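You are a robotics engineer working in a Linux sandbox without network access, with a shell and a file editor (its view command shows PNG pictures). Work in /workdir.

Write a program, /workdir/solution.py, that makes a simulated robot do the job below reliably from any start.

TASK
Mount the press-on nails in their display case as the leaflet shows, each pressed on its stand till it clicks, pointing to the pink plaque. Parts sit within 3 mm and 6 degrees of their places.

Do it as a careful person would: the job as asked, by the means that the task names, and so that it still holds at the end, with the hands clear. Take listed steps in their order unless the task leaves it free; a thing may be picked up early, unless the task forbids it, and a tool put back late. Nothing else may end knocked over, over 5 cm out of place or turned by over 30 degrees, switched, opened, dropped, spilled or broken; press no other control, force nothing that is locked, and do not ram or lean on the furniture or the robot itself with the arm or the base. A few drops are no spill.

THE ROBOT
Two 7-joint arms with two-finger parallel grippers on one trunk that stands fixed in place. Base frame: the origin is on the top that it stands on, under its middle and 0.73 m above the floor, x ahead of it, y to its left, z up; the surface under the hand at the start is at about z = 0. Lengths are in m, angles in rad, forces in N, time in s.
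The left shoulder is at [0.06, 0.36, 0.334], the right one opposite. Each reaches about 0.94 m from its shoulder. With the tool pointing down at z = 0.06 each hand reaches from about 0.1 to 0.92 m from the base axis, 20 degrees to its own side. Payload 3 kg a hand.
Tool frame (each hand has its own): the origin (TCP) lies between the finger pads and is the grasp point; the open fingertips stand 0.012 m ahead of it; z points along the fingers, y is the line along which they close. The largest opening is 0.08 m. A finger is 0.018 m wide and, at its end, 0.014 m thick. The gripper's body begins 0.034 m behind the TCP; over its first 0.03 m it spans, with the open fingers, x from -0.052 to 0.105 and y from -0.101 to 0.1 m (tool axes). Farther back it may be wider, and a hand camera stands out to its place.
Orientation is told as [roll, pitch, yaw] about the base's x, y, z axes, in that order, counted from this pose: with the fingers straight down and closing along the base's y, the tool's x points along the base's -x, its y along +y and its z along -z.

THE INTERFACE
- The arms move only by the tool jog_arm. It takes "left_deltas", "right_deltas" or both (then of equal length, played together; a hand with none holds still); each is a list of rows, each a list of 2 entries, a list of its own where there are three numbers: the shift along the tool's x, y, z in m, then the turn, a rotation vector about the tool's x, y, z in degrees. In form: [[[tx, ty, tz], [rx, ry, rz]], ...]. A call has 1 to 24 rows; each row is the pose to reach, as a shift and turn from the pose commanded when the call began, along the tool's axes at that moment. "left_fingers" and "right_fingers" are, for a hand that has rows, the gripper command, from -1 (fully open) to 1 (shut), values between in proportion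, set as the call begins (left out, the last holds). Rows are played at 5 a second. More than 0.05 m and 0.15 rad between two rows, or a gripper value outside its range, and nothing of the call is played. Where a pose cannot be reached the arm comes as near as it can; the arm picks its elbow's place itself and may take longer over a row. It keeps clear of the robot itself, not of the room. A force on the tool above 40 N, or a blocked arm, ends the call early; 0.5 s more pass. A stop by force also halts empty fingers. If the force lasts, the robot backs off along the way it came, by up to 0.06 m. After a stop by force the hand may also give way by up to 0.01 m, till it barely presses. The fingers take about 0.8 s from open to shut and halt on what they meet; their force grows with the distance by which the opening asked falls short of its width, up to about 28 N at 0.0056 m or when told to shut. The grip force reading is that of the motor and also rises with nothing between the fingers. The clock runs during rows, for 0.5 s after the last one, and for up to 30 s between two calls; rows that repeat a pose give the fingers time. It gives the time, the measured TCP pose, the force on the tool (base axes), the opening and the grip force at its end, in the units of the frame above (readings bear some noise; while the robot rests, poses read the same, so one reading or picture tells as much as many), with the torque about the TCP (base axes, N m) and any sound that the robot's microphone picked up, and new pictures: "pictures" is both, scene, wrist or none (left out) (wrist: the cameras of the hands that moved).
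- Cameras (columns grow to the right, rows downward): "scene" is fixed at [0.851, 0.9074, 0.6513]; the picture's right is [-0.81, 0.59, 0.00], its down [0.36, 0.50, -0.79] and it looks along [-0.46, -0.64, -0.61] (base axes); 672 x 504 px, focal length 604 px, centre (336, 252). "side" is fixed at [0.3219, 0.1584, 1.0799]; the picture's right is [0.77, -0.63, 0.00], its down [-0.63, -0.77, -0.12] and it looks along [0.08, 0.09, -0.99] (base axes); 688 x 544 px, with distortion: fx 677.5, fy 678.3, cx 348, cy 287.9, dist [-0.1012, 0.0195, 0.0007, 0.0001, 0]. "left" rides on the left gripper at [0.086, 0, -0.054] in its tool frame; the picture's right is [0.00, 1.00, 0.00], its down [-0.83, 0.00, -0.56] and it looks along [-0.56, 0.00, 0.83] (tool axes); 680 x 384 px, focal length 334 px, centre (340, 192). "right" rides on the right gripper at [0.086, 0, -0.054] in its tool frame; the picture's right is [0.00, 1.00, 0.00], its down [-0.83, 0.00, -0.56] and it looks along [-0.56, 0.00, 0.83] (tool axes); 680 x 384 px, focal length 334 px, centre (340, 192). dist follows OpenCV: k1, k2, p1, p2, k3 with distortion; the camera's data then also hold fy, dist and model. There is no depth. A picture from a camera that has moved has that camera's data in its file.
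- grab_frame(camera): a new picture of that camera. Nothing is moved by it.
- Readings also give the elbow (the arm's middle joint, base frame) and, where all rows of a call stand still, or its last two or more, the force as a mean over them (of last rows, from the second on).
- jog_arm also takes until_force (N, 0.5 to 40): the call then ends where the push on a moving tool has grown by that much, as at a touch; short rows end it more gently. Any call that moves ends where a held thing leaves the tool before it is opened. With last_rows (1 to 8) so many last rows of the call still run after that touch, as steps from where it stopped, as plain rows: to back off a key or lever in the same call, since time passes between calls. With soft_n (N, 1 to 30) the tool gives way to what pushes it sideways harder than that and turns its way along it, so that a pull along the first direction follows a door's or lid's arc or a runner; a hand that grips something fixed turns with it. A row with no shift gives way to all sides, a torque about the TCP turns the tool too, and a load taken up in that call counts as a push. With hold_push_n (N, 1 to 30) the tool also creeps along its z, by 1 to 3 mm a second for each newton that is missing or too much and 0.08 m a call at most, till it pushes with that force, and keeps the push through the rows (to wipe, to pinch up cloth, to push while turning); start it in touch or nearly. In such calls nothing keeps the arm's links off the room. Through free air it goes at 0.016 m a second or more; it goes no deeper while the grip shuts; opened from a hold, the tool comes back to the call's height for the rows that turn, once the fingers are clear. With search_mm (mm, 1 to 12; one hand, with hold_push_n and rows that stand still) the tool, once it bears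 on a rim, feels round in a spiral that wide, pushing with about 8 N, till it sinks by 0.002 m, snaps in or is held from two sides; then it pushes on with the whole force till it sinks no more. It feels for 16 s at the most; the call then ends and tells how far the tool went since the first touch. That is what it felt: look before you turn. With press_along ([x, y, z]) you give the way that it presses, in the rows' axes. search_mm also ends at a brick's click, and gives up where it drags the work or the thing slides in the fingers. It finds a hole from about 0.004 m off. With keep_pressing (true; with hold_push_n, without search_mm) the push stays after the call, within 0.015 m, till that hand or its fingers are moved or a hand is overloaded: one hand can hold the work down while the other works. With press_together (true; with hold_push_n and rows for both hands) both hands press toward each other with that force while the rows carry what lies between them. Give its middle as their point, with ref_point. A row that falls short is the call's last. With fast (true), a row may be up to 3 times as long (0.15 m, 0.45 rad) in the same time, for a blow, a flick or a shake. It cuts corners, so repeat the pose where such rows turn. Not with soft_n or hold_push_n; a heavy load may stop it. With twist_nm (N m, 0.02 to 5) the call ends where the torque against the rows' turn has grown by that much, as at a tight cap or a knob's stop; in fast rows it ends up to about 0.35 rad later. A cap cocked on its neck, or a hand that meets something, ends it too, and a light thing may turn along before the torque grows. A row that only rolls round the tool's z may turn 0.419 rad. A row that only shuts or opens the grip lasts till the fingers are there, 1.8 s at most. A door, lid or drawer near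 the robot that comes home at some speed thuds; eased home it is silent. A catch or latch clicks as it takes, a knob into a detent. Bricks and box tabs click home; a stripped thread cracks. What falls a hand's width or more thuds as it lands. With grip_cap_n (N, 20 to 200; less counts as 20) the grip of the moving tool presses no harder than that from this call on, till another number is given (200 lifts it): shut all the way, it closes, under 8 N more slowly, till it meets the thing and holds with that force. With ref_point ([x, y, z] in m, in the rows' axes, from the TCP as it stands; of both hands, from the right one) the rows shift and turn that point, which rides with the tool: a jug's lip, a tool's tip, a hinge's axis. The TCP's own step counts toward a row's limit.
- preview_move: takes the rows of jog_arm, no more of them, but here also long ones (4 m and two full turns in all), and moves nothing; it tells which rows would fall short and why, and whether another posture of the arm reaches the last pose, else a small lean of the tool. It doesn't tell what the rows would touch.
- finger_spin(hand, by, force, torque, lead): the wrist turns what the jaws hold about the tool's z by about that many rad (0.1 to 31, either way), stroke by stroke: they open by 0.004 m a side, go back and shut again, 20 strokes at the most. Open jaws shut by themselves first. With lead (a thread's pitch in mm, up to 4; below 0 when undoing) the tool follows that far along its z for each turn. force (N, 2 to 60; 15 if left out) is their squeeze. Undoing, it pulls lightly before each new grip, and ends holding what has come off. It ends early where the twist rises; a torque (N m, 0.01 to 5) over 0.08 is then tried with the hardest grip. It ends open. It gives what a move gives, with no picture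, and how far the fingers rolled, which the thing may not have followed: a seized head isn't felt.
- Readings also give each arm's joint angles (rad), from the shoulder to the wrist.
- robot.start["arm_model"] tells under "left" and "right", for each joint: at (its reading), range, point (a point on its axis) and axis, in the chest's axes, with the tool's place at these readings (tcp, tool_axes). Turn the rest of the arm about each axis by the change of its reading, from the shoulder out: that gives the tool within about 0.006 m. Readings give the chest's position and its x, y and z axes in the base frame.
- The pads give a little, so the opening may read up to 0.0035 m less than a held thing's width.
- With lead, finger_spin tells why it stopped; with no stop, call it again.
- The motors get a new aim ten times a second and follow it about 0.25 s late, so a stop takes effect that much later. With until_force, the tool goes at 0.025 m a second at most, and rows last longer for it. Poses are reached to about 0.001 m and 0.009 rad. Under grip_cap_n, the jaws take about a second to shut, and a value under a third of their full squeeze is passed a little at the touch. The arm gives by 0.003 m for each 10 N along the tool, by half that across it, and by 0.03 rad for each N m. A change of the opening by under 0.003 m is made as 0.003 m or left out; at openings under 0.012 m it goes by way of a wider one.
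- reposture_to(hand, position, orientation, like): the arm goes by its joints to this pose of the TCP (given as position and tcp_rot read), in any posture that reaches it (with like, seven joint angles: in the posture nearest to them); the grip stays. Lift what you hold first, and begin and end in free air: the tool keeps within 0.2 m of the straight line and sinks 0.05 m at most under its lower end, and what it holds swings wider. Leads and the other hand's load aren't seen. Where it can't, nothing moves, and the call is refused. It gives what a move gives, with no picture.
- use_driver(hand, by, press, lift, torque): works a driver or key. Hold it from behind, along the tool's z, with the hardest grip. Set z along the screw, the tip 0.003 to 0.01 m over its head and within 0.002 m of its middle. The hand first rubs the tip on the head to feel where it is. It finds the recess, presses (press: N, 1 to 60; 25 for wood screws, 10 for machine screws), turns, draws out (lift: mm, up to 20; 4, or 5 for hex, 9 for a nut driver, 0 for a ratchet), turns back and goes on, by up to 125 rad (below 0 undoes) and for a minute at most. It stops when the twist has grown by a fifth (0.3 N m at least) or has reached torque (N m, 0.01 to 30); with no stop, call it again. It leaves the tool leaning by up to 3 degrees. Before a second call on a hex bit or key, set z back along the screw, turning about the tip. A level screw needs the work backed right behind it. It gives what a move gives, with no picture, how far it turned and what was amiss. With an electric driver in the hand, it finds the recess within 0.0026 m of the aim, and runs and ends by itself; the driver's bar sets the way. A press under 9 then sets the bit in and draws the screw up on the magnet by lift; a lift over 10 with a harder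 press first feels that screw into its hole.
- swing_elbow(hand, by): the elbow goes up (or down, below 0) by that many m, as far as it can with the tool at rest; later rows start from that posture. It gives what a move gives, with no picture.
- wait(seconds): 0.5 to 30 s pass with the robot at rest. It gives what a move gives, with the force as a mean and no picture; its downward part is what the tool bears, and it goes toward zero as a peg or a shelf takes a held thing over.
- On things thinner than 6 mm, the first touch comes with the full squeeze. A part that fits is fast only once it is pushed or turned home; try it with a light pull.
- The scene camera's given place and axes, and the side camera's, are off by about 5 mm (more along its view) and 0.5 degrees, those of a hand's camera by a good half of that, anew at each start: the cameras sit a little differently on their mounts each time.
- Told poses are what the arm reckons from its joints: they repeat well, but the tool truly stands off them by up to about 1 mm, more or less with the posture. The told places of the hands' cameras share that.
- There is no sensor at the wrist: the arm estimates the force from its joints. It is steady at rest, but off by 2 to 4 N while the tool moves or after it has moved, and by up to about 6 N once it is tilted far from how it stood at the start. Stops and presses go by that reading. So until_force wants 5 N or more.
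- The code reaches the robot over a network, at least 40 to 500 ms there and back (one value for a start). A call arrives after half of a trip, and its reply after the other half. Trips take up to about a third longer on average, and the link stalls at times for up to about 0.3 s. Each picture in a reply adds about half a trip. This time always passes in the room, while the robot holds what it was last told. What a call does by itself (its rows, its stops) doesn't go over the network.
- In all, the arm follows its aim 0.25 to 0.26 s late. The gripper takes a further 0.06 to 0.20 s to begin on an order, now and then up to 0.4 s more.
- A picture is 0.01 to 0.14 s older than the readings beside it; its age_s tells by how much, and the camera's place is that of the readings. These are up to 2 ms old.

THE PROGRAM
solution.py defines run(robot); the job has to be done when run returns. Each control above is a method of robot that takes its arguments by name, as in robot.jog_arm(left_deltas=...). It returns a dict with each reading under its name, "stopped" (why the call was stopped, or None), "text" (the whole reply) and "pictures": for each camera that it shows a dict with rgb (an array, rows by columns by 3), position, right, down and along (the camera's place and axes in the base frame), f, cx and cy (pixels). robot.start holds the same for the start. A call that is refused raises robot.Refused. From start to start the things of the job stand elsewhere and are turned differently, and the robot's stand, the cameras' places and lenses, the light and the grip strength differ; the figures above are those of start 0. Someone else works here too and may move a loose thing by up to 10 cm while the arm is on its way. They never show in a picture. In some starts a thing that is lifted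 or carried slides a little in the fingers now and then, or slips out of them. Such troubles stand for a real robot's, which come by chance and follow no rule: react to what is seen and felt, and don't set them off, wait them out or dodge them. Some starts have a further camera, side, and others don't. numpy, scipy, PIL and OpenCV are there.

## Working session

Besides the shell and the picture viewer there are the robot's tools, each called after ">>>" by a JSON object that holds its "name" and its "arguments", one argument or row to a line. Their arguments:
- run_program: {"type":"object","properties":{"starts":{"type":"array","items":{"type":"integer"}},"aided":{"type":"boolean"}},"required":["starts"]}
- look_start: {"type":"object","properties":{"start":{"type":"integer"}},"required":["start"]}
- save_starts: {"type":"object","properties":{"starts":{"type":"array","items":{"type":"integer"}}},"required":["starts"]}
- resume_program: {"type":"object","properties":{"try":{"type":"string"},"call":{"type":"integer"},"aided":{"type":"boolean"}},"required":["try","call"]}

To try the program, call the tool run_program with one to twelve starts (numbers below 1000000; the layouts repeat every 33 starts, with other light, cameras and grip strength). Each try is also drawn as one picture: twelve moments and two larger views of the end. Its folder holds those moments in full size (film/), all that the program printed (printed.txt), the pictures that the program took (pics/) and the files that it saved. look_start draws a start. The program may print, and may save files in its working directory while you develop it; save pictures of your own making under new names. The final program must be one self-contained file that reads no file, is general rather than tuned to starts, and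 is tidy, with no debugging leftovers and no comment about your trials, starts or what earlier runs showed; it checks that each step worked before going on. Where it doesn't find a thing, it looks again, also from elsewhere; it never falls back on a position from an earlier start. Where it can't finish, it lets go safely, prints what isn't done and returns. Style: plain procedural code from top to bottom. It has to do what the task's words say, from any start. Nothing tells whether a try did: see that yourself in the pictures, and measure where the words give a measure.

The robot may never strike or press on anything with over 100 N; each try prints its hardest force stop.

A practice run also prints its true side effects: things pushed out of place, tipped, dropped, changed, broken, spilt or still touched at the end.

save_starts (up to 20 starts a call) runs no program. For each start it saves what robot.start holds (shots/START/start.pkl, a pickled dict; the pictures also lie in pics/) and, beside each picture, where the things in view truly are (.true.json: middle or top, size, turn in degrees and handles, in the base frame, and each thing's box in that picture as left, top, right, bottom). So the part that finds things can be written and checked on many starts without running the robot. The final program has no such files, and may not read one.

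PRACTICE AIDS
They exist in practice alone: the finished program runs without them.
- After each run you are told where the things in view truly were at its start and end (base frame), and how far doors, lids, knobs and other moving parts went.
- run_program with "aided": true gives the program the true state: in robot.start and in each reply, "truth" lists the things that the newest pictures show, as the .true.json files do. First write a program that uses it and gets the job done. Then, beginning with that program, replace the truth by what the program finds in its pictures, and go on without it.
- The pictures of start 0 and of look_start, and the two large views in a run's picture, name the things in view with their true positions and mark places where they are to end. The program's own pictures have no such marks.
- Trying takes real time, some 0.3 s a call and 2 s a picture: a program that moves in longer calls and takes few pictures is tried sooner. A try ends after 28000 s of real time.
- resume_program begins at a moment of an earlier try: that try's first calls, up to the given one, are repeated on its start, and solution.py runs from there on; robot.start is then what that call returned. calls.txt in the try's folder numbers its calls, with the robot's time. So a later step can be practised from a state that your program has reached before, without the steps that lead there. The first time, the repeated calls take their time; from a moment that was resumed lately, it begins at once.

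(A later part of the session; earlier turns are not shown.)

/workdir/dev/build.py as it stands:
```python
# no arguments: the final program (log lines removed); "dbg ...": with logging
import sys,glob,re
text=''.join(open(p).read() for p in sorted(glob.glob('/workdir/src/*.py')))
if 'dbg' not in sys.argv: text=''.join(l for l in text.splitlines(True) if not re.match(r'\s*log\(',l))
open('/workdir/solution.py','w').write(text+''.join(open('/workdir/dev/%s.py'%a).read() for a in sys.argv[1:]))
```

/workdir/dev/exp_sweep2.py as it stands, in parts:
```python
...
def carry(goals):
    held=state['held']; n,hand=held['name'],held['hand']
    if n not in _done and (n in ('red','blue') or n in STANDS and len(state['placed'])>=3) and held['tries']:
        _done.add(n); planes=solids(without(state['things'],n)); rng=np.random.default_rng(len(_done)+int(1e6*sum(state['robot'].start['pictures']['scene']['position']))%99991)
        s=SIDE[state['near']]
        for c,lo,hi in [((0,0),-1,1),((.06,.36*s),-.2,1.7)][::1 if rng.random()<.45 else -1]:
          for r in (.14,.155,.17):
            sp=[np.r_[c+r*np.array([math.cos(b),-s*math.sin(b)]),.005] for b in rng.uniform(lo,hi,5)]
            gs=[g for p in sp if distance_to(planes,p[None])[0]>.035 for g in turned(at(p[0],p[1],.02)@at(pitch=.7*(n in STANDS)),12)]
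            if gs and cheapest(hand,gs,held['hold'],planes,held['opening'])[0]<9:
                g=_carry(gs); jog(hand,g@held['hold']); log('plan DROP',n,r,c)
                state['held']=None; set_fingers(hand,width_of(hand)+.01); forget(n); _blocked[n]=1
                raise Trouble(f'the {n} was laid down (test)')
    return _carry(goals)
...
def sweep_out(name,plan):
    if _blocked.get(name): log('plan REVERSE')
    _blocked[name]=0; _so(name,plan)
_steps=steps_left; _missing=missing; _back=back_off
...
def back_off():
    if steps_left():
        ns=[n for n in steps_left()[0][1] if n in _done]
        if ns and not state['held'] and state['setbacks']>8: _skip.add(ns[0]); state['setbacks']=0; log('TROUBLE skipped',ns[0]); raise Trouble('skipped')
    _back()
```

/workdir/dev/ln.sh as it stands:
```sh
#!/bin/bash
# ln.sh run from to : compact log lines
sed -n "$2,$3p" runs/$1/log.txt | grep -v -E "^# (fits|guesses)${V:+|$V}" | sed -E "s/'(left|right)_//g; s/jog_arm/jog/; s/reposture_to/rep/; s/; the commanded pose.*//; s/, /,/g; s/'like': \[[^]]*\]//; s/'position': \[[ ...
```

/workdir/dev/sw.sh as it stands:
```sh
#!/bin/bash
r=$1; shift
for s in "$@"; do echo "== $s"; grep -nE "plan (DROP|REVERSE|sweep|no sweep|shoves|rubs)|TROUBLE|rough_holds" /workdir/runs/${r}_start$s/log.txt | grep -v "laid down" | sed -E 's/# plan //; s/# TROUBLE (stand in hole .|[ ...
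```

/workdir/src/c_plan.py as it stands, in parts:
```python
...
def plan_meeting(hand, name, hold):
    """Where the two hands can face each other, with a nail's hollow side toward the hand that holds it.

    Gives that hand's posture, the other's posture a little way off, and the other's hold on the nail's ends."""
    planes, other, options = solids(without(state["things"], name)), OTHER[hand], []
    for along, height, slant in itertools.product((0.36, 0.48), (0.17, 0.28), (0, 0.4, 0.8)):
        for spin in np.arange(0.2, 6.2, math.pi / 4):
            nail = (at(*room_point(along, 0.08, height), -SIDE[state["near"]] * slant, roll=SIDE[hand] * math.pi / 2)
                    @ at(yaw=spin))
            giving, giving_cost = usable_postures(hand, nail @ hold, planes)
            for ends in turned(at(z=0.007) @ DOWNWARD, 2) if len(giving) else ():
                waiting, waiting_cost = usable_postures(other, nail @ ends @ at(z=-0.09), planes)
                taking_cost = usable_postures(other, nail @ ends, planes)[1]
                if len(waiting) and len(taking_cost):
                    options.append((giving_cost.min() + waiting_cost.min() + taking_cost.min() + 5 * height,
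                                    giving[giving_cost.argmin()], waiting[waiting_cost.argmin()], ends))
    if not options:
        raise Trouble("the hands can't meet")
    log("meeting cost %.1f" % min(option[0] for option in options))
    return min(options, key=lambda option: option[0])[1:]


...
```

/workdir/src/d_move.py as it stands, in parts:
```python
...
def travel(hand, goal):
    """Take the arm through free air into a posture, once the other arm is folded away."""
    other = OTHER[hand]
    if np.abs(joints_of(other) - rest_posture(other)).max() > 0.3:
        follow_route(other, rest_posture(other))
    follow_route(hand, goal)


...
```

```bash
cd /workdir; cat > /tmp/e.py <<'EOF'
import sys; sys.path.insert(0,'/workdir/dev'); from ed import *
sub(F,'''    if not options:
        return []
    travel(hand, min(options, key=lambda option: option[0])[1])
''','''    cost, joints = min(options, key=lambda option: option[0], default=(np.inf, None))
    if cost > 20:
        return []
    travel(hand, joints)
''')
EOF
python3 /tmp/e.py; sed -i "s/^def mistakes.*//; s/_blocked\[n\]=1$/_blocked[n]=1; state['fetches'][n]=1/; s/    _blocked\[name\]=0; _so(name,plan)/    if _blocked.get(name): state['fetches'][name]=0\n    _blocked[name]=0; _so(name,plan)/; s/rng.random()<.45/rng.random()<.3/; s/,-.2,1.7)/,-.2,1.35)/; s/for r in (.14,.155,.17):/for r in (.14,.155,.17,.185):/; s/state\['setbacks'\]>8/state['setbacks']>10/" dev/exp_sweep2.py; python3 dev/build.py dbg exp_sweep2; dev/ln.sh 071_start752 1214 1228 | cut -c1-170; grep -n "fetches" dev/exp_sweep2.py | cut -c1-150
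```

```text
689 rep l {} [0.1638,-0.0774,0.1466] [0.0,0.002,-2.365] F [0.2,-1.0,-1.6] w 0.054
690 jog l {(3,[[0.0,0.0,0.04]),uf: 12} [0.1641,-0.077,0.1061] [0.0,0.003,-2.355] F [-1.3,-1.2,0.6] w 0.054
691 jog l {(20,[[0.0,0.0,0.028]),uf: 6} [0.1642,-0.0776,0.0783] [0.0,0.003,-2.355] F [-0.5,-0.5,-1.0] w 0.054
692 jog l {(22,[[0.0,0.0,0.03]),uf: 6} [0.1644,-0.0773,0.0561] [0.0,0.0,-2.356] F [-0.2,-2.5,1.3] w 0.054 ["F 
# plan sweep blue cost 11.3 [ 0.0609 -0.187 ] [-0.0707 -0.0707] [0.1204 0.0048] cover z 0.0001
693 jog l {(17,[[-0.1,-0.0,-0.001]),uf: 12} [0.0936,-0.1473,0.0566] [0.0,0.002,-2.356] F [0.2,0.0,-1.8] w 0.054
694 jog l {(12,[[-0.0,0.0,-0.05])} [0.0935,-0.1477,0.1075] [0.0,0.002,-2.356] F [0.2,-0.9,-2.5] w 0.054
695 jog l {(4,[[-0.0,0.0,-0.0529])} [0.0935,-0.1477,0.16] [0.0,0.002,-2.356] F [-1.3,-3.4,-2.1] w 0.054
# carry cost 0.0
696 rep l {} [0.1702,-0.173,0.156] [-0.03,0.014,-2.194] F [-0.4,7.7,1.1] w 0.0696 ['stopped (left hand): the force on the tool passed its limit at 49 
# TROUBLE blue nail the left arm was stopped on its way: stopped (left hand): the force on the tool passed its limit at 49 N (the readings are from af
# carry cost 0.0
697 rep l {} [0.2584,-0.1828,0.1592] [-0.017,-0.005,-2.005] F [0.4,-1.6,1.0] w 0.0325 ['stopped (left hand): the held thing left the tool
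# TROUBLE blue nail the cover slipped out of the fingers
698 rep l {} [0.3244,0.32,0.3308] [-0.003,0.005,-0.749] F [0.0,-1.1,1.0] w 0.0
15:                state['held']=None; set_fingers(hand,width_of(hand)+.01); forget(n); _blocked[n]=1; state['fetches'][n]=1
34:    if _blocked.get(name): state['fetches'][name]=0
```

>>> {"name": "run_program", "arguments": {
  "starts": [760,761,762,763,764,765,766,767,768,769,770,771],
  "aided": true
}}

```text
start 760: the program ran to its end; ended at 1509 s after 755 calls; force stops 0; side effects: none; picture: runs/072_start760/film.png
truly, at the start (base frame, m): nail display base middle [0.343, 0.293, 0.011], turned -135.0 degrees; nail stand middle [0.569, 0.359, 0.023], turned 43.0 degrees; nail stand middle [0.592, 0.489, 0.023], turned -49.0 degrees; nail stand middle [0.454, 0.512, 0.023], turned -73.0 degrees; nail stand middle [0.436, 0.111, 0.023], turned -7.0 degrees; nail stand middle [0.32, 0.375, 0.023], turned 130.0 degrees; clear cover middle [0.403, 0.217, 0.034], turned 45.0 degrees; red nail tip middle [0.302, 0.08, 0.03], turned -124.0 degrees; blue nail tip middle [0.192, 0.08, 0.03], turned -124.0 degrees; white nail tip middle [0.241, 0.144, 0.03], turned 56.0 degrees; purple nail tip middle [0.28, 0.042, 0.03], turned 56.0 degrees; green nail tip middle [0.215, 0.113, 0.031], turned -124.0 degrees; leaflet middle [0.594, -0.018, 0.133], turned -136.0 degrees; nail drying block middle [0.258, 0.084, 0.016], turned -124.0 degrees
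truly, at the end (base frame, m): nail display base middle [0.343, 0.294, 0.011], turned -135.0 degrees; nail stand middle [0.37, 0.321, 0.037], turned -106.0 degrees; nail stand middle [0.289, 0.24, 0.037], turned 161.0 degrees; nail stand middle [0.316, 0.267, 0.037], turned 31.0 degrees; nail stand middle [0.397, 0.347, 0.037], turned 179.0 degrees; nail stand middle [0.343, 0.294, 0.037], turned 40.0 degrees; clear cover middle [0.326, 0.537, 0.034], turned 45.0 degrees; red nail tip middle [0.396, 0.349, 0.058], turned -135.0 degrees; blue nail tip middle [0.369, 0.322, 0.058], turned -133.0 degrees; white nail tip middle [0.241, 0.144, 0.03], turned 56.0 degrees; purple nail tip middle [0.28, 0.042, 0.03], turned 56.0 degrees; green nail tip middle [0.215, 0.113, 0.031], turned -124.0 degrees; nail drying block middle [0.258, 0.084, 0.016], turned -124.0 degrees; leaflet middle [0.594, -0.018, 0.133], turned -136.0 degrees
calls 755 pics 171 real 1406 cpu 163

start 761: the program ran to its end; ended at 1976 s after 986 calls; force stops 0; side effects: none; picture: runs/072_start761/film.png
truly, at the start (base frame, m): nail display base middle [0.22, -0.239, 0.011], turned 171.0 degrees; nail stand middle [0.025, -0.202, 0.023], turned -105.0 degrees; nail stand middle [0.246, -0.047, 0.023], turned -117.0 degrees; nail stand middle [0.323, -0.148, 0.023], turned 166.0 degrees; nail stand middle [0.097, -0.132, 0.023], turned -11.0 degrees; nail stand middle [0.218, 0.028, 0.023], turned -59.0 degrees; clear cover middle [0.387, -0.061, 0.034], turned -64.0 degrees; red nail tip middle [0.393, -0.338, 0.03], turned -45.0 degrees; blue nail tip middle [0.373, -0.446, 0.03], turned -45.0 degrees; white nail tip middle [0.319, -0.387, 0.03], turned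 135.0 degrees; purple nail tip middle [0.426, -0.367, 0.03], turned 135.0 degrees; green nail tip middle [0.345, -0.418, 0.031], turned -45.0 degrees; nail drying block middle [0.381, -0.381, 0.016], turned -45.0 degrees; leaflet middle [0.566, 0.097, 0.133], turned -50.0 degrees
truly, at the end (base frame, m): nail display base middle [0.247, -0.21, 0.011], turned 159.0 degrees; nail stand middle [0.176, -0.183, 0.037], turned 22.0 degrees; nail stand middle [0.282, -0.225, 0.037], turned 57.0 degrees; nail stand middle [0.317, -0.238, 0.037], turned 100.0 degrees; nail stand middle [0.247, -0.211, 0.037], turned -93.0 degrees; nail stand middle [0.212, -0.196, 0.037], turned -30.0 degrees; clear cover middle [0.693, -0.283, 0.034], turned -129.0 degrees; red nail tip middle [0.318, -0.237, 0.058], turned 158.0 degrees; blue nail tip middle [0.436, 0.094, 0.004], turned 40.0 degrees; white nail tip middle [0.319, -0.387, 0.03], turned 135.0 degrees; purple nail tip middle [0.426, -0.367, 0.03], turned 135.0 degrees; green nail tip middle [0.345, -0.418, 0.031], turned -45.0 degrees; nail polish bottle middle [0.3, 0.484, 0.037], turned -41.0 degrees; leaflet middle [0.567, 0.097, 0.133], turned -50.0 degrees
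Not done: blue nail
calls 986 pics 255 real 1860 cpu 302

start 762: the program ran to its end; ended at 2722 s after 1411 calls; force stops 2, the hardest at 40 N; side effects: none; picture: runs/072_start762/film.png
truly, at the start (base frame, m): nail display base middle [0.263, 0.443, 0.011], turned 43.0 degrees; nail stand middle [0.625, 0.204, 0.023], turned 169.0 degrees; nail stand middle [0.48, 0.279, 0.023], turned 24.0 degrees; nail stand middle [0.586, 0.389, 0.023], turned -71.0 degrees; nail stand middle [0.537, 0.266, 0.023], turned -172.0 degrees; nail stand middle [0.42, -0.014, 0.023], turned 147.0 degrees; clear cover middle [0.265, 0.145, 0.034], turned 146.0 degrees; red nail tip middle [0.265, -0.063, 0.03], turned -151.0 degrees; blue nail tip middle [0.167, -0.014, 0.03], turned -151.0 degrees; white nail tip middle [0.239, 0.021, 0.03], turned 29.0 degrees; purple nail tip middle [0.228, -0.087, 0.03], turned 29.0 degrees; green nail tip middle [0.202, 0.005, 0.031], turned -151.0 degrees; leaflet middle [0.649, 0.005, 0.133], turned -136.0 degrees
truly, at the end (base frame, m): nail display base middle [0.296, 0.444, 0.011], turned 63.0 degrees; nail stand middle [0.331, 0.512, 0.037], turned 169.0 degrees; nail stand middle [0.262, 0.376, 0.037], turned 165.0 degrees; nail stand middle [0.295, 0.444, 0.037], turned -127.0 degrees; nail stand middle [0.278, 0.41, 0.037], turned 142.0 degrees; nail stand middle [0.313, 0.478, 0.037], turned -167.0 degrees; clear cover middle [0.495, 0.369, 0.027], turned 74.0 degrees; red nail tip middle [0.263, 0.375, 0.058], turned 64.0 degrees; blue nail tip middle [0.275, 0.39, 0.024], turned -8.0 degrees; white nail tip middle [0.281, 0.047, 0.03], turned 17.0 degrees; purple nail tip middle [0.248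, -0.057, 0.03], turned 17.0 degrees; green nail tip middle [0.242, 0.039, 0.031], turned -163.0 degrees; nail polish bottle middle [0.23, -0.506, 0.037], turned -149.0 degrees; nail polish bottle middle [0.173, -0.612, 0.037], turned -128.0 degrees
calls 1411 pics 348 real 2471 cpu 396

start 763: the program ran to its end; ended at 1456 s after 740 calls; force stops 0; side effects: none; picture: runs/072_start763/film.png
truly, at the start (base frame, m): nail display base middle [0.256, 0.371, 0.011], turned -159.0 degrees; nail stand middle [0.59, 0.503, 0.023], turned 64.0 degrees; nail stand middle [0.448, 0.463, 0.023], turned 168.0 degrees; nail stand middle [0.397, 0.274, 0.023], turned -176.0 degrees; nail stand middle [0.374, 0.538, 0.023], turned 99.0 degrees; nail stand middle [0.466, 0.353, 0.023], turned -157.0 degrees; clear cover middle [0.538, 0.247, 0.034], turned 25.0 degrees; red nail tip middle [0.141, 0.185, 0.03], turned -103.0 degrees; blue nail tip middle [0.04, 0.145, 0.03], turned -103.0 degrees; white nail tip middle [0.061, 0.222, 0.03], turned 77.0 degrees; purple nail tip middle [0.135, 0.141, 0.03], turned 77.0 degrees; green nail tip middle [0.049, 0.184, 0.031], turned -103.0 degrees; leaflet middle [0.696, 0.098, 0.133], turned -139.0 degrees
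truly, at the end (base frame, m): nail display base middle [0.28, 0.342, 0.011], turned -139.0 degrees; nail stand middle [0.251, 0.318, 0.037], turned 97.0 degrees; nail stand middle [0.337, 0.392, 0.037], turned -136.0 degrees; nail stand middle [0.309, 0.367, 0.037], turned -90.0 degrees; nail stand middle [0.222, 0.292, 0.037], turned -160.0 degrees; nail stand middle [0.279, 0.342, 0.037], turned -56.0 degrees; clear cover middle [0.411, 0.226, 0.034], turned 24.0 degrees; red nail tip middle [0.336, 0.393, 0.058], turned -141.0 degrees; blue nail tip middle [0.308, 0.369, 0.058], turned -141.0 degrees; white nail tip middle [0.125, 0.231, 0.03], turned 53.0 degrees; purple nail tip middle [0.16, 0.128, 0.03], turned 53.0 degrees; green nail tip middle [0.098, 0.201, 0.031], turned -127.0 degrees; nail drying block middle [0.14, 0.17, 0.016], turned -127.0 degrees; leaflet middle [0.696, 0.098, 0.133], turned -139.0 degrees
calls 740 pics 165 real 1377 cpu 162

start 764: the program ran to its end; ended at 1353 s after 547 calls; force stops 1, the hardest at 45 N; side effects: none; picture: runs/072_start764/film.png
truly, at the start (base frame, m): nail display base middle [0.29, 0.327, 0.011], turned 79.0 degrees; nail stand middle [0.479, 0.4, 0.023], turned -66.0 degrees; nail stand middle [0.556, 0.316, 0.023], turned -55.0 degrees; nail stand middle [0.51, 0.464, 0.023], turned -155.0 degrees; nail stand middle [0.63, 0.248, 0.023], turned 124.0 degrees; nail stand middle [0.626, 0.382, 0.023], turned -57.0 degrees; clear cover middle [0.47, 0.208, 0.034], turned 179.0 degrees; red nail tip middle [0.195, 0.055, 0.03], turned -155.0 degrees; blue nail tip middle [0.101, 0.11, 0.03], turned -155.0 degrees; white nail tip middle [0.175, 0.141, 0.03], turned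 25.0 degrees; purple nail tip middle [0.157, 0.033, 0.03], turned 25.0 degrees; green nail tip middle [0.137, 0.127, 0.031], turned -155.0 degrees; leaflet middle [0.655, -0.022, 0.133], turned -125.0 degrees
truly, at the end (base frame, m): nail display base middle [0.318, 0.299, 0.011], turned 55.0 degrees; nail stand middle [0.274, 0.237, 0.037], turned -27.0 degrees; nail stand middle [0.296, 0.268, 0.037], turned 60.0 degrees; nail stand middle [0.318, 0.299, 0.037], turned -160.0 degrees; nail stand middle [0.124, -0.007, 0.007], turned 45.0 degrees; nail stand middle [-0.009, -0.109, 0.007], turned 45.0 degrees; clear cover middle [0.411, 0.057, 0.034], turned -155.0 degrees; red nail tip middle [0.195, 0.055, 0.03], turned -155.0 degrees; blue nail tip middle [0.101, 0.11, 0.03], turned -155.0 degrees; white nail tip middle [0.175, 0.141, 0.03], turned 25.0 degrees; purple nail tip middle [0.157, 0.033, 0.03], turned 25.0 degrees; green nail tip middle [0.137, 0.127, 0.031], turned -155.0 degrees; leaflet middle [0.655, -0.022, 0.133], turned -125.0 degrees; nail polish bottle middle [0.265, -0.47, 0.037], turned -149.0 degrees; nail drying block middle [0.159, 0.08, 0.016], turned -155.0 degrees; nail polish bottle middle [0.209, -0.576, 0.037], turned -128.0 degrees
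Not done: stand in hole 4, stand in hole 5, red nail, blue nail
calls 547 pics 142 real 1605 cpu 429

start 765: the program ran to its end; ended at 1325 s after 660 calls; force stops 0; side effects: none; picture: runs/072_start765/film.png
truly, at the start (base frame, m): nail display base middle [0.305, 0.26, 0.011], turned 169.0 degrees; nail stand middle [0.61, 0.282, 0.023], turned 106.0 degrees; nail stand middle [0.541, 0.522, 0.023], turned 57.0 degrees; nail stand middle [0.511, 0.25, 0.023], turned -122.0 degrees; nail stand middle [0.55, 0.413, 0.023], turned 163.0 degrees; nail stand middle [0.468, 0.329, 0.023], turned -163.0 degrees; clear cover middle [0.442, 0.072, 0.034], turned 72.0 degrees; red nail tip middle [0.197, 0.075, 0.03], turned -152.0 degrees; blue nail tip middle [0.101, 0.126, 0.03], turned -152.0 degrees; white nail tip middle [0.173, 0.16, 0.03], turned 28.0 degrees; purple nail tip middle [0.16, 0.051, 0.03], turned 28.0 degrees; green nail tip middle [0.136, 0.144, 0.031], turned -152.0 degrees; leaflet middle [0.676, -0.018, 0.133], turned -130.0 degrees; nail drying block middle [0.16, 0.098, 0.016], turned -152.0 degrees
truly, at the end (base frame, m): nail display base middle [0.332, 0.232, 0.011], turned -178.0 degrees; nail stand middle [0.332, 0.232, 0.037], turned 18.0 degrees; nail stand middle [0.295, 0.23, 0.037], turned 80.0 degrees; nail stand middle [0.408, 0.234, 0.037], turned -29.0 degrees; nail stand middle [0.256, 0.229, 0.037], turned -106.0 degrees; nail stand middle [0.37, 0.233, 0.037], turned -145.0 degrees; clear cover middle [0.411, 0.057, 0.034], turned 41.0 degrees; red nail tip middle [-0.023, -0.056, 0.003], turned -145.0 degrees; blue nail tip middle [0.37, 0.235, 0.058], turned -178.0 degrees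; white nail tip middle [0.173, 0.16, 0.03], turned 28.0 degrees; purple nail tip middle [0.16, 0.051, 0.03], turned 28.0 degrees; green nail tip middle [0.136, 0.144, 0.031], turned -152.0 degrees; nail drying block middle [0.16, 0.098, 0.016], turned -152.0 degrees; leaflet middle [0.676, -0.018, 0.133], turned -130.0 degrees
calls 660 pics 158 real 1292 cpu 169

start 766: the program ran to its end; ended at 551 s after 276 calls; force stops 0; side effects: none; picture: runs/072_start766/film.png
truly, at the start (base frame, m): nail display base middle [0.325, 0.171, 0.011], turned -135.0 degrees; nail stand middle [0.449, 0.081, 0.023], turned 114.0 degrees; nail stand middle [0.273, 0.378, 0.023], turned 35.0 degrees; nail stand middle [0.311, 0.024, 0.023], turned 9.0 degrees; nail stand middle [0.248, 0.221, 0.023], turned 1.0 degrees; nail stand middle [0.238, 0.325, 0.023], turned -152.0 degrees; clear cover middle [0.486, 0.208, 0.034], turned -137.0 degrees; red nail tip middle [0.223, -0.046, 0.03], turned -124.0 degrees; blue nail tip middle [0.114, -0.047, 0.03], turned -124.0 degrees; white nail tip middle [0.162, 0.017, 0.03], turned 56.0 degrees; purple nail tip middle [0.201, -0.085, 0.03], turned 56.0 degrees; green nail tip middle [0.136, -0.014, 0.031], turned -124.0 degrees; leaflet middle [0.627, -0.019, 0.133], turned -134.0 degrees
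truly, at the end (base frame, m): nail display base middle [0.325, 0.171, 0.011], turned -135.0 degrees; nail stand middle [0.325, 0.171, 0.037], turned 39.0 degrees; nail stand middle [0.0, 0.204, 0.007], turned -62.0 degrees; nail stand middle [0.352, 0.197, 0.037], turned 129.0 degrees; nail stand middle [0.38, 0.225, 0.037], turned -13.0 degrees; nail stand middle [0.298, 0.144, 0.037], turned -22.0 degrees; clear cover middle [0.382, 0.029, 0.034], turned 73.0 degrees; red nail tip middle [0.223, -0.046, 0.03], turned -124.0 degrees; blue nail tip middle [0.114, -0.047, 0.03], turned -124.0 degrees; white nail tip middle [0.162, 0.017, 0.03], turned 56.0 degrees; purple nail tip middle [0.201, -0.085, 0.03], turned 56.0 degrees; green nail tip middle [0.136, -0.014, 0.031], turned -124.0 degrees; nail drying block middle [0.179, -0.043, 0.016], turned -124.0 degrees; nail polish bottle middle [0.194, -0.541, 0.037], turned -149.0 degrees
Not done: stand in hole 5, red nail, blue nail
calls 276 pics 63 real 592 cpu 69

start 767: the program ran to its end; ended at 1540 s after 817 calls; force stops 0; side effects: none; picture: runs/072_start767/film.png
truly, at the start (base frame, m): nail display base middle [0.36, -0.245, 0.011], turned 134.0 degrees; nail stand middle [0.182, -0.271, 0.023], turned -33.0 degrees; nail stand middle [0.114, -0.247, 0.023], turned 135.0 degrees; nail stand middle [0.34, -0.408, 0.023], turned -157.0 degrees; nail stand middle [0.274, -0.302, 0.023], turned 112.0 degrees; nail stand middle [0.438, -0.08, 0.023], turned -60.0 degrees; clear cover middle [0.427, -0.158, 0.034], turned -44.0 degrees; red nail tip middle [0.565, -0.339, 0.03], turned -36.0 degrees; blue nail tip middle [0.563, -0.449, 0.03], turned -36.0 degrees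; white nail tip middle [0.5, -0.399, 0.03], turned 144.0 degrees; purple nail tip middle [0.603, -0.362, 0.03], turned 144.0 degrees; green nail tip middle [0.531, -0.425, 0.031], turned -36.0 degrees; leaflet middle [0.588, 0.096, 0.133], turned -42.0 degrees; nail drying block middle [0.561, -0.383, 0.016], turned -36.0 degrees
truly, at the end (base frame, m): nail display base middle [0.36, -0.245, 0.011], turned 134.0 degrees; nail stand middle [0.333, -0.218, 0.037], turned 162.0 degrees; nail stand middle [0.307, -0.191, 0.037], turned -178.0 degrees; nail stand middle [0.36, -0.245, 0.037], turned -52.0 degrees; nail stand middle [0.413, -0.3, 0.037], turned 172.0 degrees; nail stand middle [0.387, -0.273, 0.037], turned 15.0 degrees; clear cover middle [0.468, -0.112, 0.034], turned -131.0 degrees; red nail tip middle [-0.021, 0.062, 0.003], turned 42.0 degrees; blue nail tip middle [0.388, -0.271, 0.058], turned 137.0 degrees; white nail tip middle [0.5, -0.399, 0.03], turned 144.0 degrees; purple nail tip middle [0.603, -0.362, 0.03], turned 144.0 degrees; green nail tip middle [0.531, -0.425, 0.031], turned -36.0 degrees; nail drying block middle [0.561, -0.383, 0.016], turned -36.0 degrees; leaflet middle [0.588, 0.096, 0.133], turned -42.0 degrees
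calls 817 pics 179 real 1428 cpu 179

start 768: the program ran to its end; ended at 1044 s after 575 calls; force stops 0; side effects: none; picture: runs/072_start768/film.png
truly, at the start (base frame, m): nail display base middle [0.325, -0.249, 0.011], turned -44.0 degrees; nail stand middle [0.233, -0.089, 0.023], turned 157.0 degrees; nail stand middle [0.079, -0.046, 0.023], turned -63.0 degrees; nail stand middle [0.293, -0.423, 0.023], turned -162.0 degrees; nail stand middle [0.384, -0.191, 0.023], turned 81.0 degrees; nail stand middle [0.352, -0.106, 0.023], turned 143.0 degrees; clear cover middle [0.153, -0.266, 0.034], turned -56.0 degrees; red nail tip middle [0.504, -0.326, 0.03], turned -43.0 degrees; blue nail tip middle [0.487, -0.434, 0.03], turned -43.0 degrees; white nail tip middle [0.431, -0.377, 0.03], turned 137.0 degrees; purple nail tip middle [0.538, -0.353, 0.03], turned 137.0 degrees; green nail tip middle [0.458, -0.407, 0.031], turned -43.0 degrees; leaflet middle [0.65, -0.076, 0.133], turned -44.0 degrees; nail drying block middle [0.494, -0.369, 0.016], turned -43.0 degrees; nail polish bottle middle [1.036, -0.301, 0.037], turned -59.0 degrees
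truly, at the end (base frame, m): nail display base middle [0.325, -0.249, 0.011], turned -45.0 degrees; nail stand middle [0.325, -0.249, 0.037], turned -158.0 degrees; nail stand middle [0.379, -0.303, 0.037], turned 11.0 degrees; nail stand middle [0.352, -0.276, 0.037], turned -171.0 degrees; nail stand middle [0.271, -0.196, 0.037], turned 51.0 degrees; nail stand middle [0.298, -0.222, 0.037], turned -97.0 degrees; clear cover middle [0.693, -0.453, 0.034], turned 4.0 degrees; red nail tip middle [0.27, -0.198, 0.058], turned -45.0 degrees; blue nail tip middle [0.297, -0.224, 0.058], turned -40.0 degrees; white nail tip middle [0.431, -0.377, 0.03], turned 137.0 degrees; purple nail tip middle [0.538, -0.353, 0.03], turned 137.0 degrees; green nail tip middle [0.458, -0.407, 0.031], turned -43.0 degrees; nail drying block middle [0.494, -0.369, 0.016], turned -43.0 degrees; nail polish bottle middle [0.371, 0.414, 0.037], turned -41.0 degrees; nail polish bottle middle [0.265, 0.47, 0.037], turned -37.0 degrees; leaflet middle [0.65, -0.076, 0.133], turned -44.0 degrees
calls 575 pics 142 real 989 cpu 91

start 769: the program ran to its end; ended at 1506 s after 767 calls; force stops 0; side effects: none; picture: runs/072_start769/film.png
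truly, at the start (base frame, m): nail display base middle [0.335, 0.227, 0.011], turned -142.0 degrees; nail stand middle [0.38, 0.43, 0.023], turned -101.0 degrees; nail stand middle [0.422, 0.347, 0.023], turned 30.0 degrees; nail stand middle [0.538, 0.453, 0.023], turned 38.0 degrees; nail stand middle [0.589, 0.326, 0.023], turned -153.0 degrees; nail stand middle [0.484, 0.084, 0.023], turned -94.0 degrees; clear cover middle [0.63, 0.277, 0.034], turned -132.0 degrees; red nail tip middle [0.301, -0.035, 0.03], turned -120.0 degrees; blue nail tip middle [0.192, -0.043, 0.03], turned -120.0 degrees; white nail tip middle [0.236, 0.024, 0.03], turned 60.0 degrees; purple nail tip middle [0.282, -0.075, 0.03], turned 60.0 degrees; green nail tip middle [0.212, -0.009, 0.031], turned -120.0 degrees; leaflet middle [0.591, -0.036, 0.133], turned -144.0 degrees; nail drying block middle [0.257, -0.035, 0.016], turned -120.0 degrees
truly, at the end (base frame, m): nail display base middle [0.335, 0.227, 0.011], turned -142.0 degrees; nail stand middle [0.335, 0.228, 0.037], turned -108.0 degrees; nail stand middle [0.395, 0.274, 0.037], turned 173.0 degrees; nail stand middle [0.274, 0.181, 0.037], turned 142.0 degrees; nail stand middle [0.305, 0.204, 0.037], turned -90.0 degrees; nail stand middle [0.365, 0.251, 0.037], turned 154.0 degrees; clear cover middle [0.721, 0.368, 0.034], turned -42.0 degrees; red nail tip middle [-0.024, -0.071, 0.003], turned -112.0 degrees; blue nail tip middle [0.364, 0.252, 0.058], turned -140.0 degrees; white nail tip middle [0.236, 0.024, 0.03], turned 60.0 degrees; purple nail tip middle [0.282, -0.075, 0.03], turned 60.0 degrees; green nail tip middle [0.212, -0.009, 0.031], turned -120.0 degrees; nail polish bottle middle [0.265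, -0.47, 0.037], turned -149.0 degrees; nail drying block middle [0.257, -0.035, 0.016], turned -120.0 degrees; leaflet middle [0.591, -0.036, 0.133], turned -144.0 degrees; nail polish bottle middle [0.209, -0.576, 0.037], turned -128.0 degrees
calls 767 pics 174 real 1463 cpu 206

start 770: the program ran to its end; ended at 1255 s after 618 calls; force stops 0; side effects: none; picture: runs/072_start770/film.png
truly, at the start (base frame, m): nail display base middle [0.232, -0.148, 0.011], turned -77.0 degrees; nail stand middle [0.293, -0.415, 0.023], turned -27.0 degrees; nail stand middle [0.331, 0.018, 0.023], turned 30.0 degrees; nail stand middle [0.439, -0.096, 0.023], turned 106.0 degrees; nail stand middle [0.379, -0.309, 0.023], turned 164.0 degrees; nail stand middle [0.388, -0.24, 0.023], turned 121.0 degrees; clear cover middle [0.552, -0.237, 0.034], turned -43.0 degrees; red nail tip middle [0.46, -0.396, 0.03], turned -61.0 degrees; blue nail tip middle [0.412, -0.494, 0.03], turned -61.0 degrees; white nail tip middle [0.376, -0.423, 0.03], turned 119.0 degrees; purple nail tip middle [0.485, -0.432, 0.03], turned 119.0 degrees; green nail tip middle [0.393, -0.459, 0.031], turned -61.0 degrees; leaflet middle [0.652, -0.049, 0.133], turned -40.0 degrees; nail drying block middle [0.438, -0.434, 0.016], turned -61.0 degrees
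truly, at the end (base frame, m): nail display base middle [0.262, -0.119, 0.011], turned -65.0 degrees; nail stand middle [0.294, -0.187, 0.037], turned 140.0 degrees; nail stand middle [0.229, -0.051, 0.037], turned -15.0 degrees; nail stand middle [0.245, -0.085, 0.037], turned 86.0 degrees; nail stand middle [0.278, -0.153, 0.037], turned 143.0 degrees; nail stand middle [0.262, -0.119, 0.037], turned 93.0 degrees; clear cover middle [0.637, -0.34, 0.034], turned 17.0 degrees; red nail tip middle [0.227, -0.051, 0.058], turned -64.0 degrees; blue nail tip middle [0.243, -0.086, 0.058], turned -62.0 degrees; white nail tip middle [0.376, -0.423, 0.03], turned 119.0 degrees; purple nail tip middle [0.485, -0.432, 0.03], turned 119.0 degrees; green nail tip middle [0.393, -0.459, 0.031], turned -61.0 degrees; leaflet middle [0.652, -0.049, 0.133], turned -40.0 degrees; nail drying block middle [0.438, -0.434, 0.016], turned -61.0 degrees
calls 618 pics 134 real 1173 cpu 113

start 771: the program ran to its end; ended at 903 s after 487 calls; force stops 2, the hardest at 40 N; side effects: none; picture: runs/072_start771/film.png
truly, at the start (base frame, m): nail display base middle [0.398, 0.62, 0.011], turned 175.0 degrees; nail stand middle [0.219, 0.361, 0.023], turned 152.0 degrees; nail stand middle [0.226, 0.427, 0.023], turned 16.0 degrees; nail stand middle [0.508, 0.242, 0.023], turned 175.0 degrees; nail stand middle [0.344, 0.448, 0.023], turned -110.0 degrees; nail stand middle [0.454, 0.081, 0.023], turned 54.0 degrees; clear cover middle [0.348, 0.243, 0.034], turned -107.0 degrees; red nail tip middle [0.304, 0.031, 0.03], turned -136.0 degrees; blue nail tip middle [0.197, 0.052, 0.03], turned -136.0 degrees; white nail tip middle [0.257,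 0.105, 0.03], turned 44.0 degrees; purple nail tip middle [0.275, -0.002, 0.03], turned 44.0 degrees; green nail tip middle [0.225, 0.08, 0.031], turned -136.0 degrees; leaflet middle [0.576, -0.017, 0.133], turned -127.0 degrees; nail drying block middle [0.262, 0.043, 0.016], turned -136.0 degrees
truly, at the end (base frame, m): nail display base middle [0.398, 0.62, 0.011], turned 175.0 degrees; nail stand middle [0.322, 0.627, 0.037], turned -122.0 degrees; nail stand middle [0.36, 0.623, 0.037], turned 132.0 degrees; nail stand middle [0.474, 0.613, 0.037], turned 128.0 degrees; nail stand middle [0.398, 0.62, 0.037], turned 4.0 degrees; nail stand middle [0.436, 0.617, 0.037], turned -56.0 degrees; clear cover middle [0.496, 0.311, 0.034], turned -77.0 degrees; red nail tip middle [0.474, 0.615, 0.058], turned 175.0 degrees; blue nail tip middle [0.436, 0.619, 0.058], turned 172.0 degrees; white nail tip middle [0.257, 0.105, 0.03], turned 44.0 degrees; purple nail tip middle [0.275, -0.002, 0.03], turned 44.0 degrees; green nail tip middle [0.225, 0.08, 0.031], turned -136.0 degrees; nail polish bottle middle [0.265, -0.4, 0.037], turned -149.0 degrees; nail polish bottle middle [0.209, -0.506, 0.037], turned -128.0 degrees
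calls 487 pics 110 real 857 cpu 71
```

```bash
cd /workdir; sed -i 's/sweep|no sweep/sweep|no sweep/' dev/sw.sh; W=52 M=1500 dev/sw.sh 072 761 762 764 766 771
```

```text
== 761
 | 244:DROP stand 0 0.14 (0, 0) | 268:REVERSE | 290:sweep stand 0 cost 9.7 [ 0.1521 -0.0546] [-0.103 | 330:! stand 0 OOR | 371:sweep stand 0 cost 21.1 [0.0581 0.0256] [ 0.0792 | 528:DROP stand 4 0.17 (0.06, -0.36) | 555:REVERSE | 577:sweep stand 4 cost 20.4 [ 0.2424 -0.3279] [-0.06 | 629:! stand 4 OOR | 669:sweep stand 4 cost 12.4 [ 0.1638 -0.406 ] [ 0.10 | 863:DROP red 0.14 (0, 0) | 891:REVERSE | 911:! cover slipped out of fingers | 969:! red doesn't go in | 1087:! blue slipped out of fingers | 1117:rubs blue  3.7 | 1156:shoves blue  11.7 | 1193:! there is no clear way for right arm | 1212:! can't find blue | 1238:! there is no clear way for right arm | 1257:! can't find blue | 1335:sweep blue cost 8.5 [-0.0885 -0.0698] [-0.1289  | 1430:! there is no clear way for right arm | 1460:rubs blue  3.5 | 1468:! blue isn't where it was | 1471:! there is no clear way for right arm | 1527:! blue isn't where it was | 1594:! there is no clear way for right arm x2 | 1673:rubs blue  4.0 | 1676:! there is no clear way for left arm
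== 762
 | 164:! stand 1 sits badly in fingers | 244:! stand 4 slipped out of fingers | 365:DROP stand 3 0.14 (0, 0) | 389:REVERSE | 413:sweep stand 3 cost 12.8 [0.1132 0.13  ] [-0.1126 | 419:! cover slipped out of fingers | 446:! stand 3 isn't where it was | 494:rough | 496:! stand 3 slipped out of fingers | 527:shoves stand 3  7.1 | 577:! stand 3 slipped out of fingers | 626:DROP stand 0 0.14 (0, 0) | 649:REVERSE | 673:sweep stand 0 cost 10.5 [0.1315 0.0751] [-0.1289 | 733:rough | 826:! stand 0 slipped out of fingers x2 | 999:! right hand fell short: out of reach | 1023:sweep stand 3 cost 3.5 [0.147  0.2473] [ 0.0816 | 1171:DROP red 0.17 (0.06, 0.36) | 1199:REVERSE | 1223:sweep red cost 12.3 [0.1818 0.2519] [-0.0676 -0 | 1230:! cover slipped out of fingers | 1252:rubs red  11.5 | 1298:! right hand fell short: out of reach | 1318:rough | 1324:! red slipped out of fingers x2 | 1562:! fingers didn't get red | 1605:! red slipped out of fingers | 1827:DROP blue 0.14 (0, 0) | 1855:REVERSE | 1872:! cover slipped out of fingers | 1990:! blue isn't in its place | 2030:! cover isn't where it was | 2112:shoves blue  17.8 | 2145:shoves blue  13.6 | 2153:! left hand fell short: stopped in row 6 (left  | 2228:shoves blue  22.7 | 2262:shoves blue  13.8 | 2390:! blue isn't in its place | 2411:shoves blue  22.9 | 2444:! blue OOR x5 | 2533:# TROUBLE skipped blue | 2534:! skipped
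== 764
 | 249:DROP stand 4 0.14 (0, 0) | 272:REVERSE | 294:sweep stand 4 cost 9.6 [ 0.1426 -0.0746] [-0.128 | 334:! stand 4 OOR | 370:! there is no clear way for left arm x2 | 464:! there is no clear way for right arm | 514:DROP stand 0 0.14 (0, 0) | 538:REVERSE | 561:sweep stand 0 cost 10.8 [ 0.1148 -0.1063] [-0.06 | 608:! stand 0 OOR | 634:no sweep stand 0 0.0687 | 636:! stand 0 OOR | 661:no sweep stand 0 0.0683 | 664:! stand 0 OOR | 691:no sweep stand 0 0.0687 | 692:! stand 0 OOR | 718:no sweep stand 0 0.0684 | 720:! stand 0 OOR | 721:# TROUBLE skipped stand 0 | 722:! skipped | 762:! left hand fell short: stopped in row 2 (left h | 766:! left arm was stopped on its way: stopped (left | 814:! cover slipped out of fingers | 857:! there is no clear way for right arm | 909:sweep stand 4 cost 50.5 [ 0.0271 -0.0426] [-0.07 | 915:! cover slipped out of fingers | 936:no sweep stand 4 0.0184 | 939:! stand 4 OOR | 976:! there is no clear way for right arm | 979:shoves stand 4  21.7 | 980:! there is no clear way for left arm x2
== 766
 | 233:! stand 3 slipped out of fingers | 373:DROP stand 4 0.155 (0.06, 0.36) | 399:REVERSE | 425:sweep stand 4 cost 10.5 [0.1065 0.1951] [-0.0793 | 486:rough | 490:! there is no clear way for left arm x32
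== 771
 | 320:DROP red 0.14 (0, 0) | 347:REVERSE | 377:sweep red cost 17.1 [ 0.1444 -0.0096] [-0.1031 - | 500:! red isn't in its place | 564:DROP blue 0.14 (0, 0) | 593:REVERSE | 615:sweep blue cost 10.0 [ 0.1396 -0.0037] [-0.0793  | 656:rubs blue  3.1 | 705:rough | 707:! blue slipped out of fingers | 730:shoves blue  2.9
```

```bash
cd /workdir; dev/ln.sh 072_start766 468 494 | cut -c1-170; grep -E "^2[67][0-9] " runs/072_start766/log.txt | tail -12 | head -3| cut -c1-330; echo; dev/ln.sh 072_start761 1086 1196 | grep -vE "picture|placed|confirm base" | cut -c1-150 | head -70
```

```text
# placed stand 0 0.82 [0.3 -0.0 -0.0 0.0 0.0 0.0] | err 1.5 -0.4 1.2 yaw 0 tilt 0 T 0
# placed stand 3 0.83 [-0.0 -0.3 -0.0 0.0 0.0 0.0] | err 1.6 -0.3 1.2 yaw 0 tilt 0 T 0
# make way stand 4 inf None
# plan stand 4 left cost 4.7 lean 0.60
259 rep l {} [0.3206,0.5567,0.1391] [-0.585,0.415,0.135] F [0.3,-0.5,1.0] w 0.0799
260 rep l {} [-0.1573,0.356,0.1136] [-0.787,0.804,2.995] F [-0.7,0.1,0.6] w 0.0799
261 rep l {} [-0.0119,0.1878,0.107] [-0.005,0.599,-2.312] F [-1.0,-0.2,-1.5] w 0.0799
262 jog l {(2,[[0.0,0.0,0.0]),fingers': 0.275} [-0.0118,0.1878,0.1069] [-0.002,0.598,-2.315] F [-0.9,-0.1,-1.5] w 0.0286
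263 picture 62 left
# confirm stand 4 0.71 moved [0.0 3.1 0.2 2.0 0.4 0.0] | err 0.6 1.1 -3.6 yaw 0 tilt 103 T 103
264 jog l {(5,[[-0.0309,-0.0031,0.0456]),uf: 12} [-0.0141,0.1902,0.0513] [0.005,0.595,-2.339] F [-3.4,-0.2,0.0] w 0.0286
265 picture 63 left
# confirm stand 4 0.63 moved [-0.4 0.1 -0.3 0.0 -0.7 -0.0] | err 0.4 1.1 -2.9 yaw 0 tilt 103 T 103
266 jog l {(9,[[-0.0196,-0.0004,0.0284]),uf: 12} [-0.0143,0.1893,0.0173] [0.007,0.609,-2.337] F [-1.4,-0.5,0.4] w 0.0286
# before grip [-0.1 -0.5 0.2 -0.2 -0.2 0.1]
267 jog l {(2,[[0.0,0.0,0.0]),fingers': 1.0} [-0.0143,0.1893,0.0173] [0.007,0.609,-2.337] F [-1.2,-0.6,0.4] w 0.0208
# after grip [-0.1 -0.5 0.2 -0.2 -0.2 0.1] 0.0208 asked 0 rough_holds
268 jog l {(4,[[0.0068,0.0001,-0.0099])} [-0.0142,0.1893,0.0292] [0.007,0.609,-2.337] F [-1.0,-2.1,-0.8] w 0.0208
269 jog l {(5,[[0.0444,0.0006,-0.0641])} [-0.0147,0.1898,0.1076] [0.007,0.611,-2.337] F [-1.5,-2.3,-2.3] w 0.0208
# carry cost 0.0
# TROUBLE stand in hole 5 there is no clear way for the left arm
270 jog l {(2,[[0.0074,0.0001,-0.0106])} [-0.0151,0.1892,0.1198] [0.009,0.606,-2.337] F [-0.3,-1.8,-0.5] w 0.0208
# carry cost 0.0
# TROUBLE stand in hole 5 there is no clear way for the left arm
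# carry cost 0.0
265 picture 63 left
266 jog_arm l {'left_deltas': (9, [[-0.0196, -0.0004, 0.0284], [-0.0249, 0.7194, 0.0251]]), 'until_force': 12} -> 507.0 [-0.0143, 0.1893, 0.0173] [0.007, 0.609, -2.337] F [-1.4, -0.5, 0.4] w 0.0286 [-2.34, 1.372, -1.129, 2.805, 1.356, 1.485, -1.094] []
267 jog_arm l {'left_deltas': (2, [[0.0, 0.0, 0.0], [0.0, 0.0, 0.0]]), 'left_fingers': 1.0} -> 508.2 [-0.0143, 0.1893, 0.0173] [0.007, 0.609, -2.337] F [-1.2, -0.6, 0.4] w 0.0208 [-2.339, 1.372, -1.129, 2.805, 1.356, 1.485, -1.094] []

608 jog r {(5,[[0.0,0.0,-0.078])} [0.4109,-0.0068,0.1037] [0.002,0.002,-0.235] F [0.5,0.4,-1.0] w 0.0078 ['stopped in row 5 (right hand): the held thi
# TROUBLE blue nail the blue slipped out of the fingers
609 jog r {(2,[[0.0,0.0,-0.0163])} [0.4106,-0.0068,0.1199] [0.002,0.0,-0.235] F [-1.4,1.7,-0.7] w 0.008
610 jog r {(2,[[0.0,0.0,0.0]),fingers': -1.0} [0.4106,-0.0068,0.1198] [0.002,0.002,-0.235] F [-1.3,1.8,-0.7] w 0.0801
611 rep r {} [0.4854,-0.0691,0.2073] [0.0,0.59,-0.525] F [-0.2,0.2,-1.1] w 0.0801
613 rep r {} [0.4062,0.0358,0.2077] [0.003,0.591,0.0] F [2.0,-0.4,1.5] w 0.0801
# found blue | err 0.4 0.6 -0.0 yaw -177 tilt 180 T 180
615 rep r {} [0.49,0.0518,0.2072] [0.0,0.586,-0.52] F [0.2,-2.1,0.1] w 0.0801
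617 rep r {} [0.472,0.0168,0.1756] [-0.024,0.648,-0.639] F [0.3,0.6,1.1] w 0.0801
618 rep r {} [0.4049,0.1374,0.2071] [-0.002,0.586,-0.522] F [1.3,-0.3,0.3] w 0.0801
# found blue | err 1.0 0.5 -0.0 yaw -176 tilt 180 T 180
620 rep r {} [0.3185,-0.2665,0.1973] [-0.002,0.588,-0.52] F [1.2,0.6,-0.7] w 0.0801
622 rep r {} [0.2506,-0.1722,0.1981] [0.002,0.588,0.0] F [0.8,-1.2,0.1] w 0.0801
# make way blue inf None
# plan rubs blue right cost 3.7 lean -0.45
624 rep r {} [0.4135,0.1149,0.1113] [0.004,-0.45,0.786] F [0.2,-0.9,0.6] w 0.0801
625 jog r {(2,[[0.0,0.0,0.0]),fingers': -0.25} [0.4135,0.1148,0.1113] [0.003,-0.452,0.783] F [0.2,-0.8,0.6] w 0.05
# confirm blue hidden | err 1.0 0.5 -0.0 yaw -176 tilt 180 T 180
627 jog r {(2,[[0.0,0.0,0.0]),fingers': 1.0} [0.4135,0.1148,0.1112] [0.003,-0.452,0.783] F [0.2,-0.8,0.6] w 0.0
628 jog r {(7,[[0.0357,-0.0,0.0738]),uf: 12} [0.4136,0.1151,0.0295] [0.003,-0.452,0.783] F [1.8,0.7,0.7] w 0.0
629 jog r {(11,[[0.0061,-0.0,0.0126]),uf: 5} [0.4135,0.1155,0.0235] [0.003,-0.452,0.783] F [0.8,-0.3,0.4] w 0.0 ["F 
630 jog r {(19,[[0.0446,0.0494,-0.0215]),'hold_push_n': 6,'press_along': [0.435,0.0,0.9]} [0.3465,0.115,0.015] [0.002,-0.457,0.782] F [6.9,-1.4,5.6] w
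631 jog r {(6,[[-0.0087,0.0001,-0.018])} [0.3438,0.1149,0.0317] [0.004,-0.452,0.783] F [1.2,0.3,-2.2] w 0.0
632 jog r {(5,[[-0.0334,0.0002,-0.0688])} [0.3432,0.1155,0.1083] [0.004,-0.45,0.783] F [2.0,0.4,-0.3] w 0.0
633 jog r {(2,[[0.0,0.0,0.0]),fingers': -1.0} [0.3432,0.1155,0.1081] [0.004,-0.45,0.783] F [1.9,0.5,-0.4] w 0.0801
634 rep r {} [0.4285,0.072,0.2073] [0.002,0.587,0.0] F [-1.7,-0.1,0.7] w 0.0801
636 rep r {} [0.3428,0.1569,0.2074] [0.0,0.585,0.0] F [-0.1,0.1,1.2] w 0.0801
# found blue | err -0.3 0.8 -0.0 yaw -176 tilt 180 T 180
638 rep r {} [0.489,0.053,0.2072] [0.0,0.59,-0.525] F [-0.3,0.5,-0.2] w 0.0801
640 rep r {} [0.4051,0.1366,0.2069] [-0.002,0.59,-0.525] F [-0.5,0.0,2.0] w 0.0801
# found blue | err 0.1 0.7 -0.0 yaw -175 tilt 180 T 180
642 rep r {} [0.3179,-0.2664,0.1971] [-0.003,0.588,-0.524] F [1.5,0.5,2.4] w 0.0801
644 rep r {} [0.2503,-0.1731,0.1968] [-0.004,0.586,0.002] F [-0.7,-1.6,0.1] w 0.0801
# make way blue inf None
# make way blue inf None
# plan shoves blue right cost 11.7 lean 0.60
646 rep r {} [0.3883,0.1357,0.1064] [0.002,0.599,-2.466] F [0.4,-0.2,-0.7] w 0.0801
647 jog r {(2,[[0.0,0.0,0.0]),fingers': -0.25} [0.3884,0.1356,0.1063] [0.002,0.599,-2.468] F [0.4,-0.2,-0.7] w 0.05
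# confirm blue 0.70 moved [0.0 0.7 0.0 0.0 0.0 3.7] | err 0.3 0.1 -0.0 yaw -178 tilt 180 T 180
649 jog r {(2,[[0.0,0.0,0.0]),fingers': 1.0} [0.3884,0.1356,0.1062] [0.002,0.599,-2.468] F [0.4,-0.2,-0.8] w 0.0
650 jog r {(7,[[-0.0463,0.0,0.0677]),uf: 12} [0.3889,0.1356,0.0249] [0.002,0.599,-2.468] F [0.5,1.3,1.5] w 0.0
651 jog r {(6,[[-0.0045,0.0,0.0066]),uf: 6} [0.3892,0.136,0.0171] [0.002,0.599,-2.468] F [0.1,2.0,1.0] w 0.0
652 jog r {(20,[[0.0,0.075,-0.0]),uf: 6} [0.4353,0.0776,0.0171] [0.002,0.599,-2.468] F [-0.6,1.8,-1.1] w 0.0
653 jog r {(6,[[0.0113,0.0,-0.0165])} [0.4359,0.0773,0.0365] [0.002,0.599,-2.468] F [-0.6,0.4,0.0] w 0.0
654 jog r {(6,[[0.0471,0.0,-0.0688])} [0.4353,0.0773,0.1193] [0.002,0.597,-2.468] F [0.6,2.1,0.3] w 0.0
655 jog r {(2,[[0.0,0.0,0.0]),fingers': -1.0} [0.4354,0.0773,0.12] [0.002,0.597,-2.468] F [-0.1,1.7,0.7] w 0.0797
656 rep r {} [0.4672,-0.0057,0.2075] [-0.001,0.595,-2.622] F [-0.1,1.3,-0.1] w 0.0797
658 rep r {} [0.3825,0.0791,0.2075] [0.0,0.588,-2.623] F [0.6,0.8,0.2] w 0.0797
660 rep r {} [0.3073,0.0516,0.1181] [0.068,0.082,-2.726] F [-0.8,1.2,0.2] w 0.0797
661 rep r {} [0.4311,-0.4921,0.3478] [0.0,0.588,1.567] F [-2.6,0.2,0.2] w 0.0797
663 rep r {} [0.5882,-0.3206,0.3473] [-0.004,0.593,2.088] F [-1.4,0.8,1.2] w 0.0797
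665 rep r {} [0.3911,-0.1219,0.3473] [0.004,0.588,2.096] F [-1.7,0.3,1.8] w 0.0797
667 rep r {} [0.1735,0.0425,0.3471] [0.003,0.592,-3.138] F [-0.5,0.6,-0.2] w 0.0797
669 rep r {} [0.0692,-0.1148,0.3473] [0.0,0.588,0.525] F [0.0,0.1,0.4] w 0.0797
671 rep r {} [0.2725,-0.3328,0.3476] [0.002,0.593,-0.003] F [-0.5,1.0,0.2] w 0.0797
# found blue | err -523.5 5.2 -1.0 yaw 1 tilt 180 T 156
673 rep r {} [-0.0109,0.0765,0.2067] [-0.002,0.591,0.524] F [-0.4,-0.2,0.9] w 0.0797
# TROUBLE blue nail there is no clear way for the right arm
675 rep r {} [0.0626,0.0827,0.1643] [-0.038,0.468,0.654] F [-1.8,-0.9,1.4] w 0.0797
676 rep r {} [-0.0112,0.0766,0.2076] [-0.004,0.586,0.523] F [0.0,0.7,0.7] w 0.0797
```

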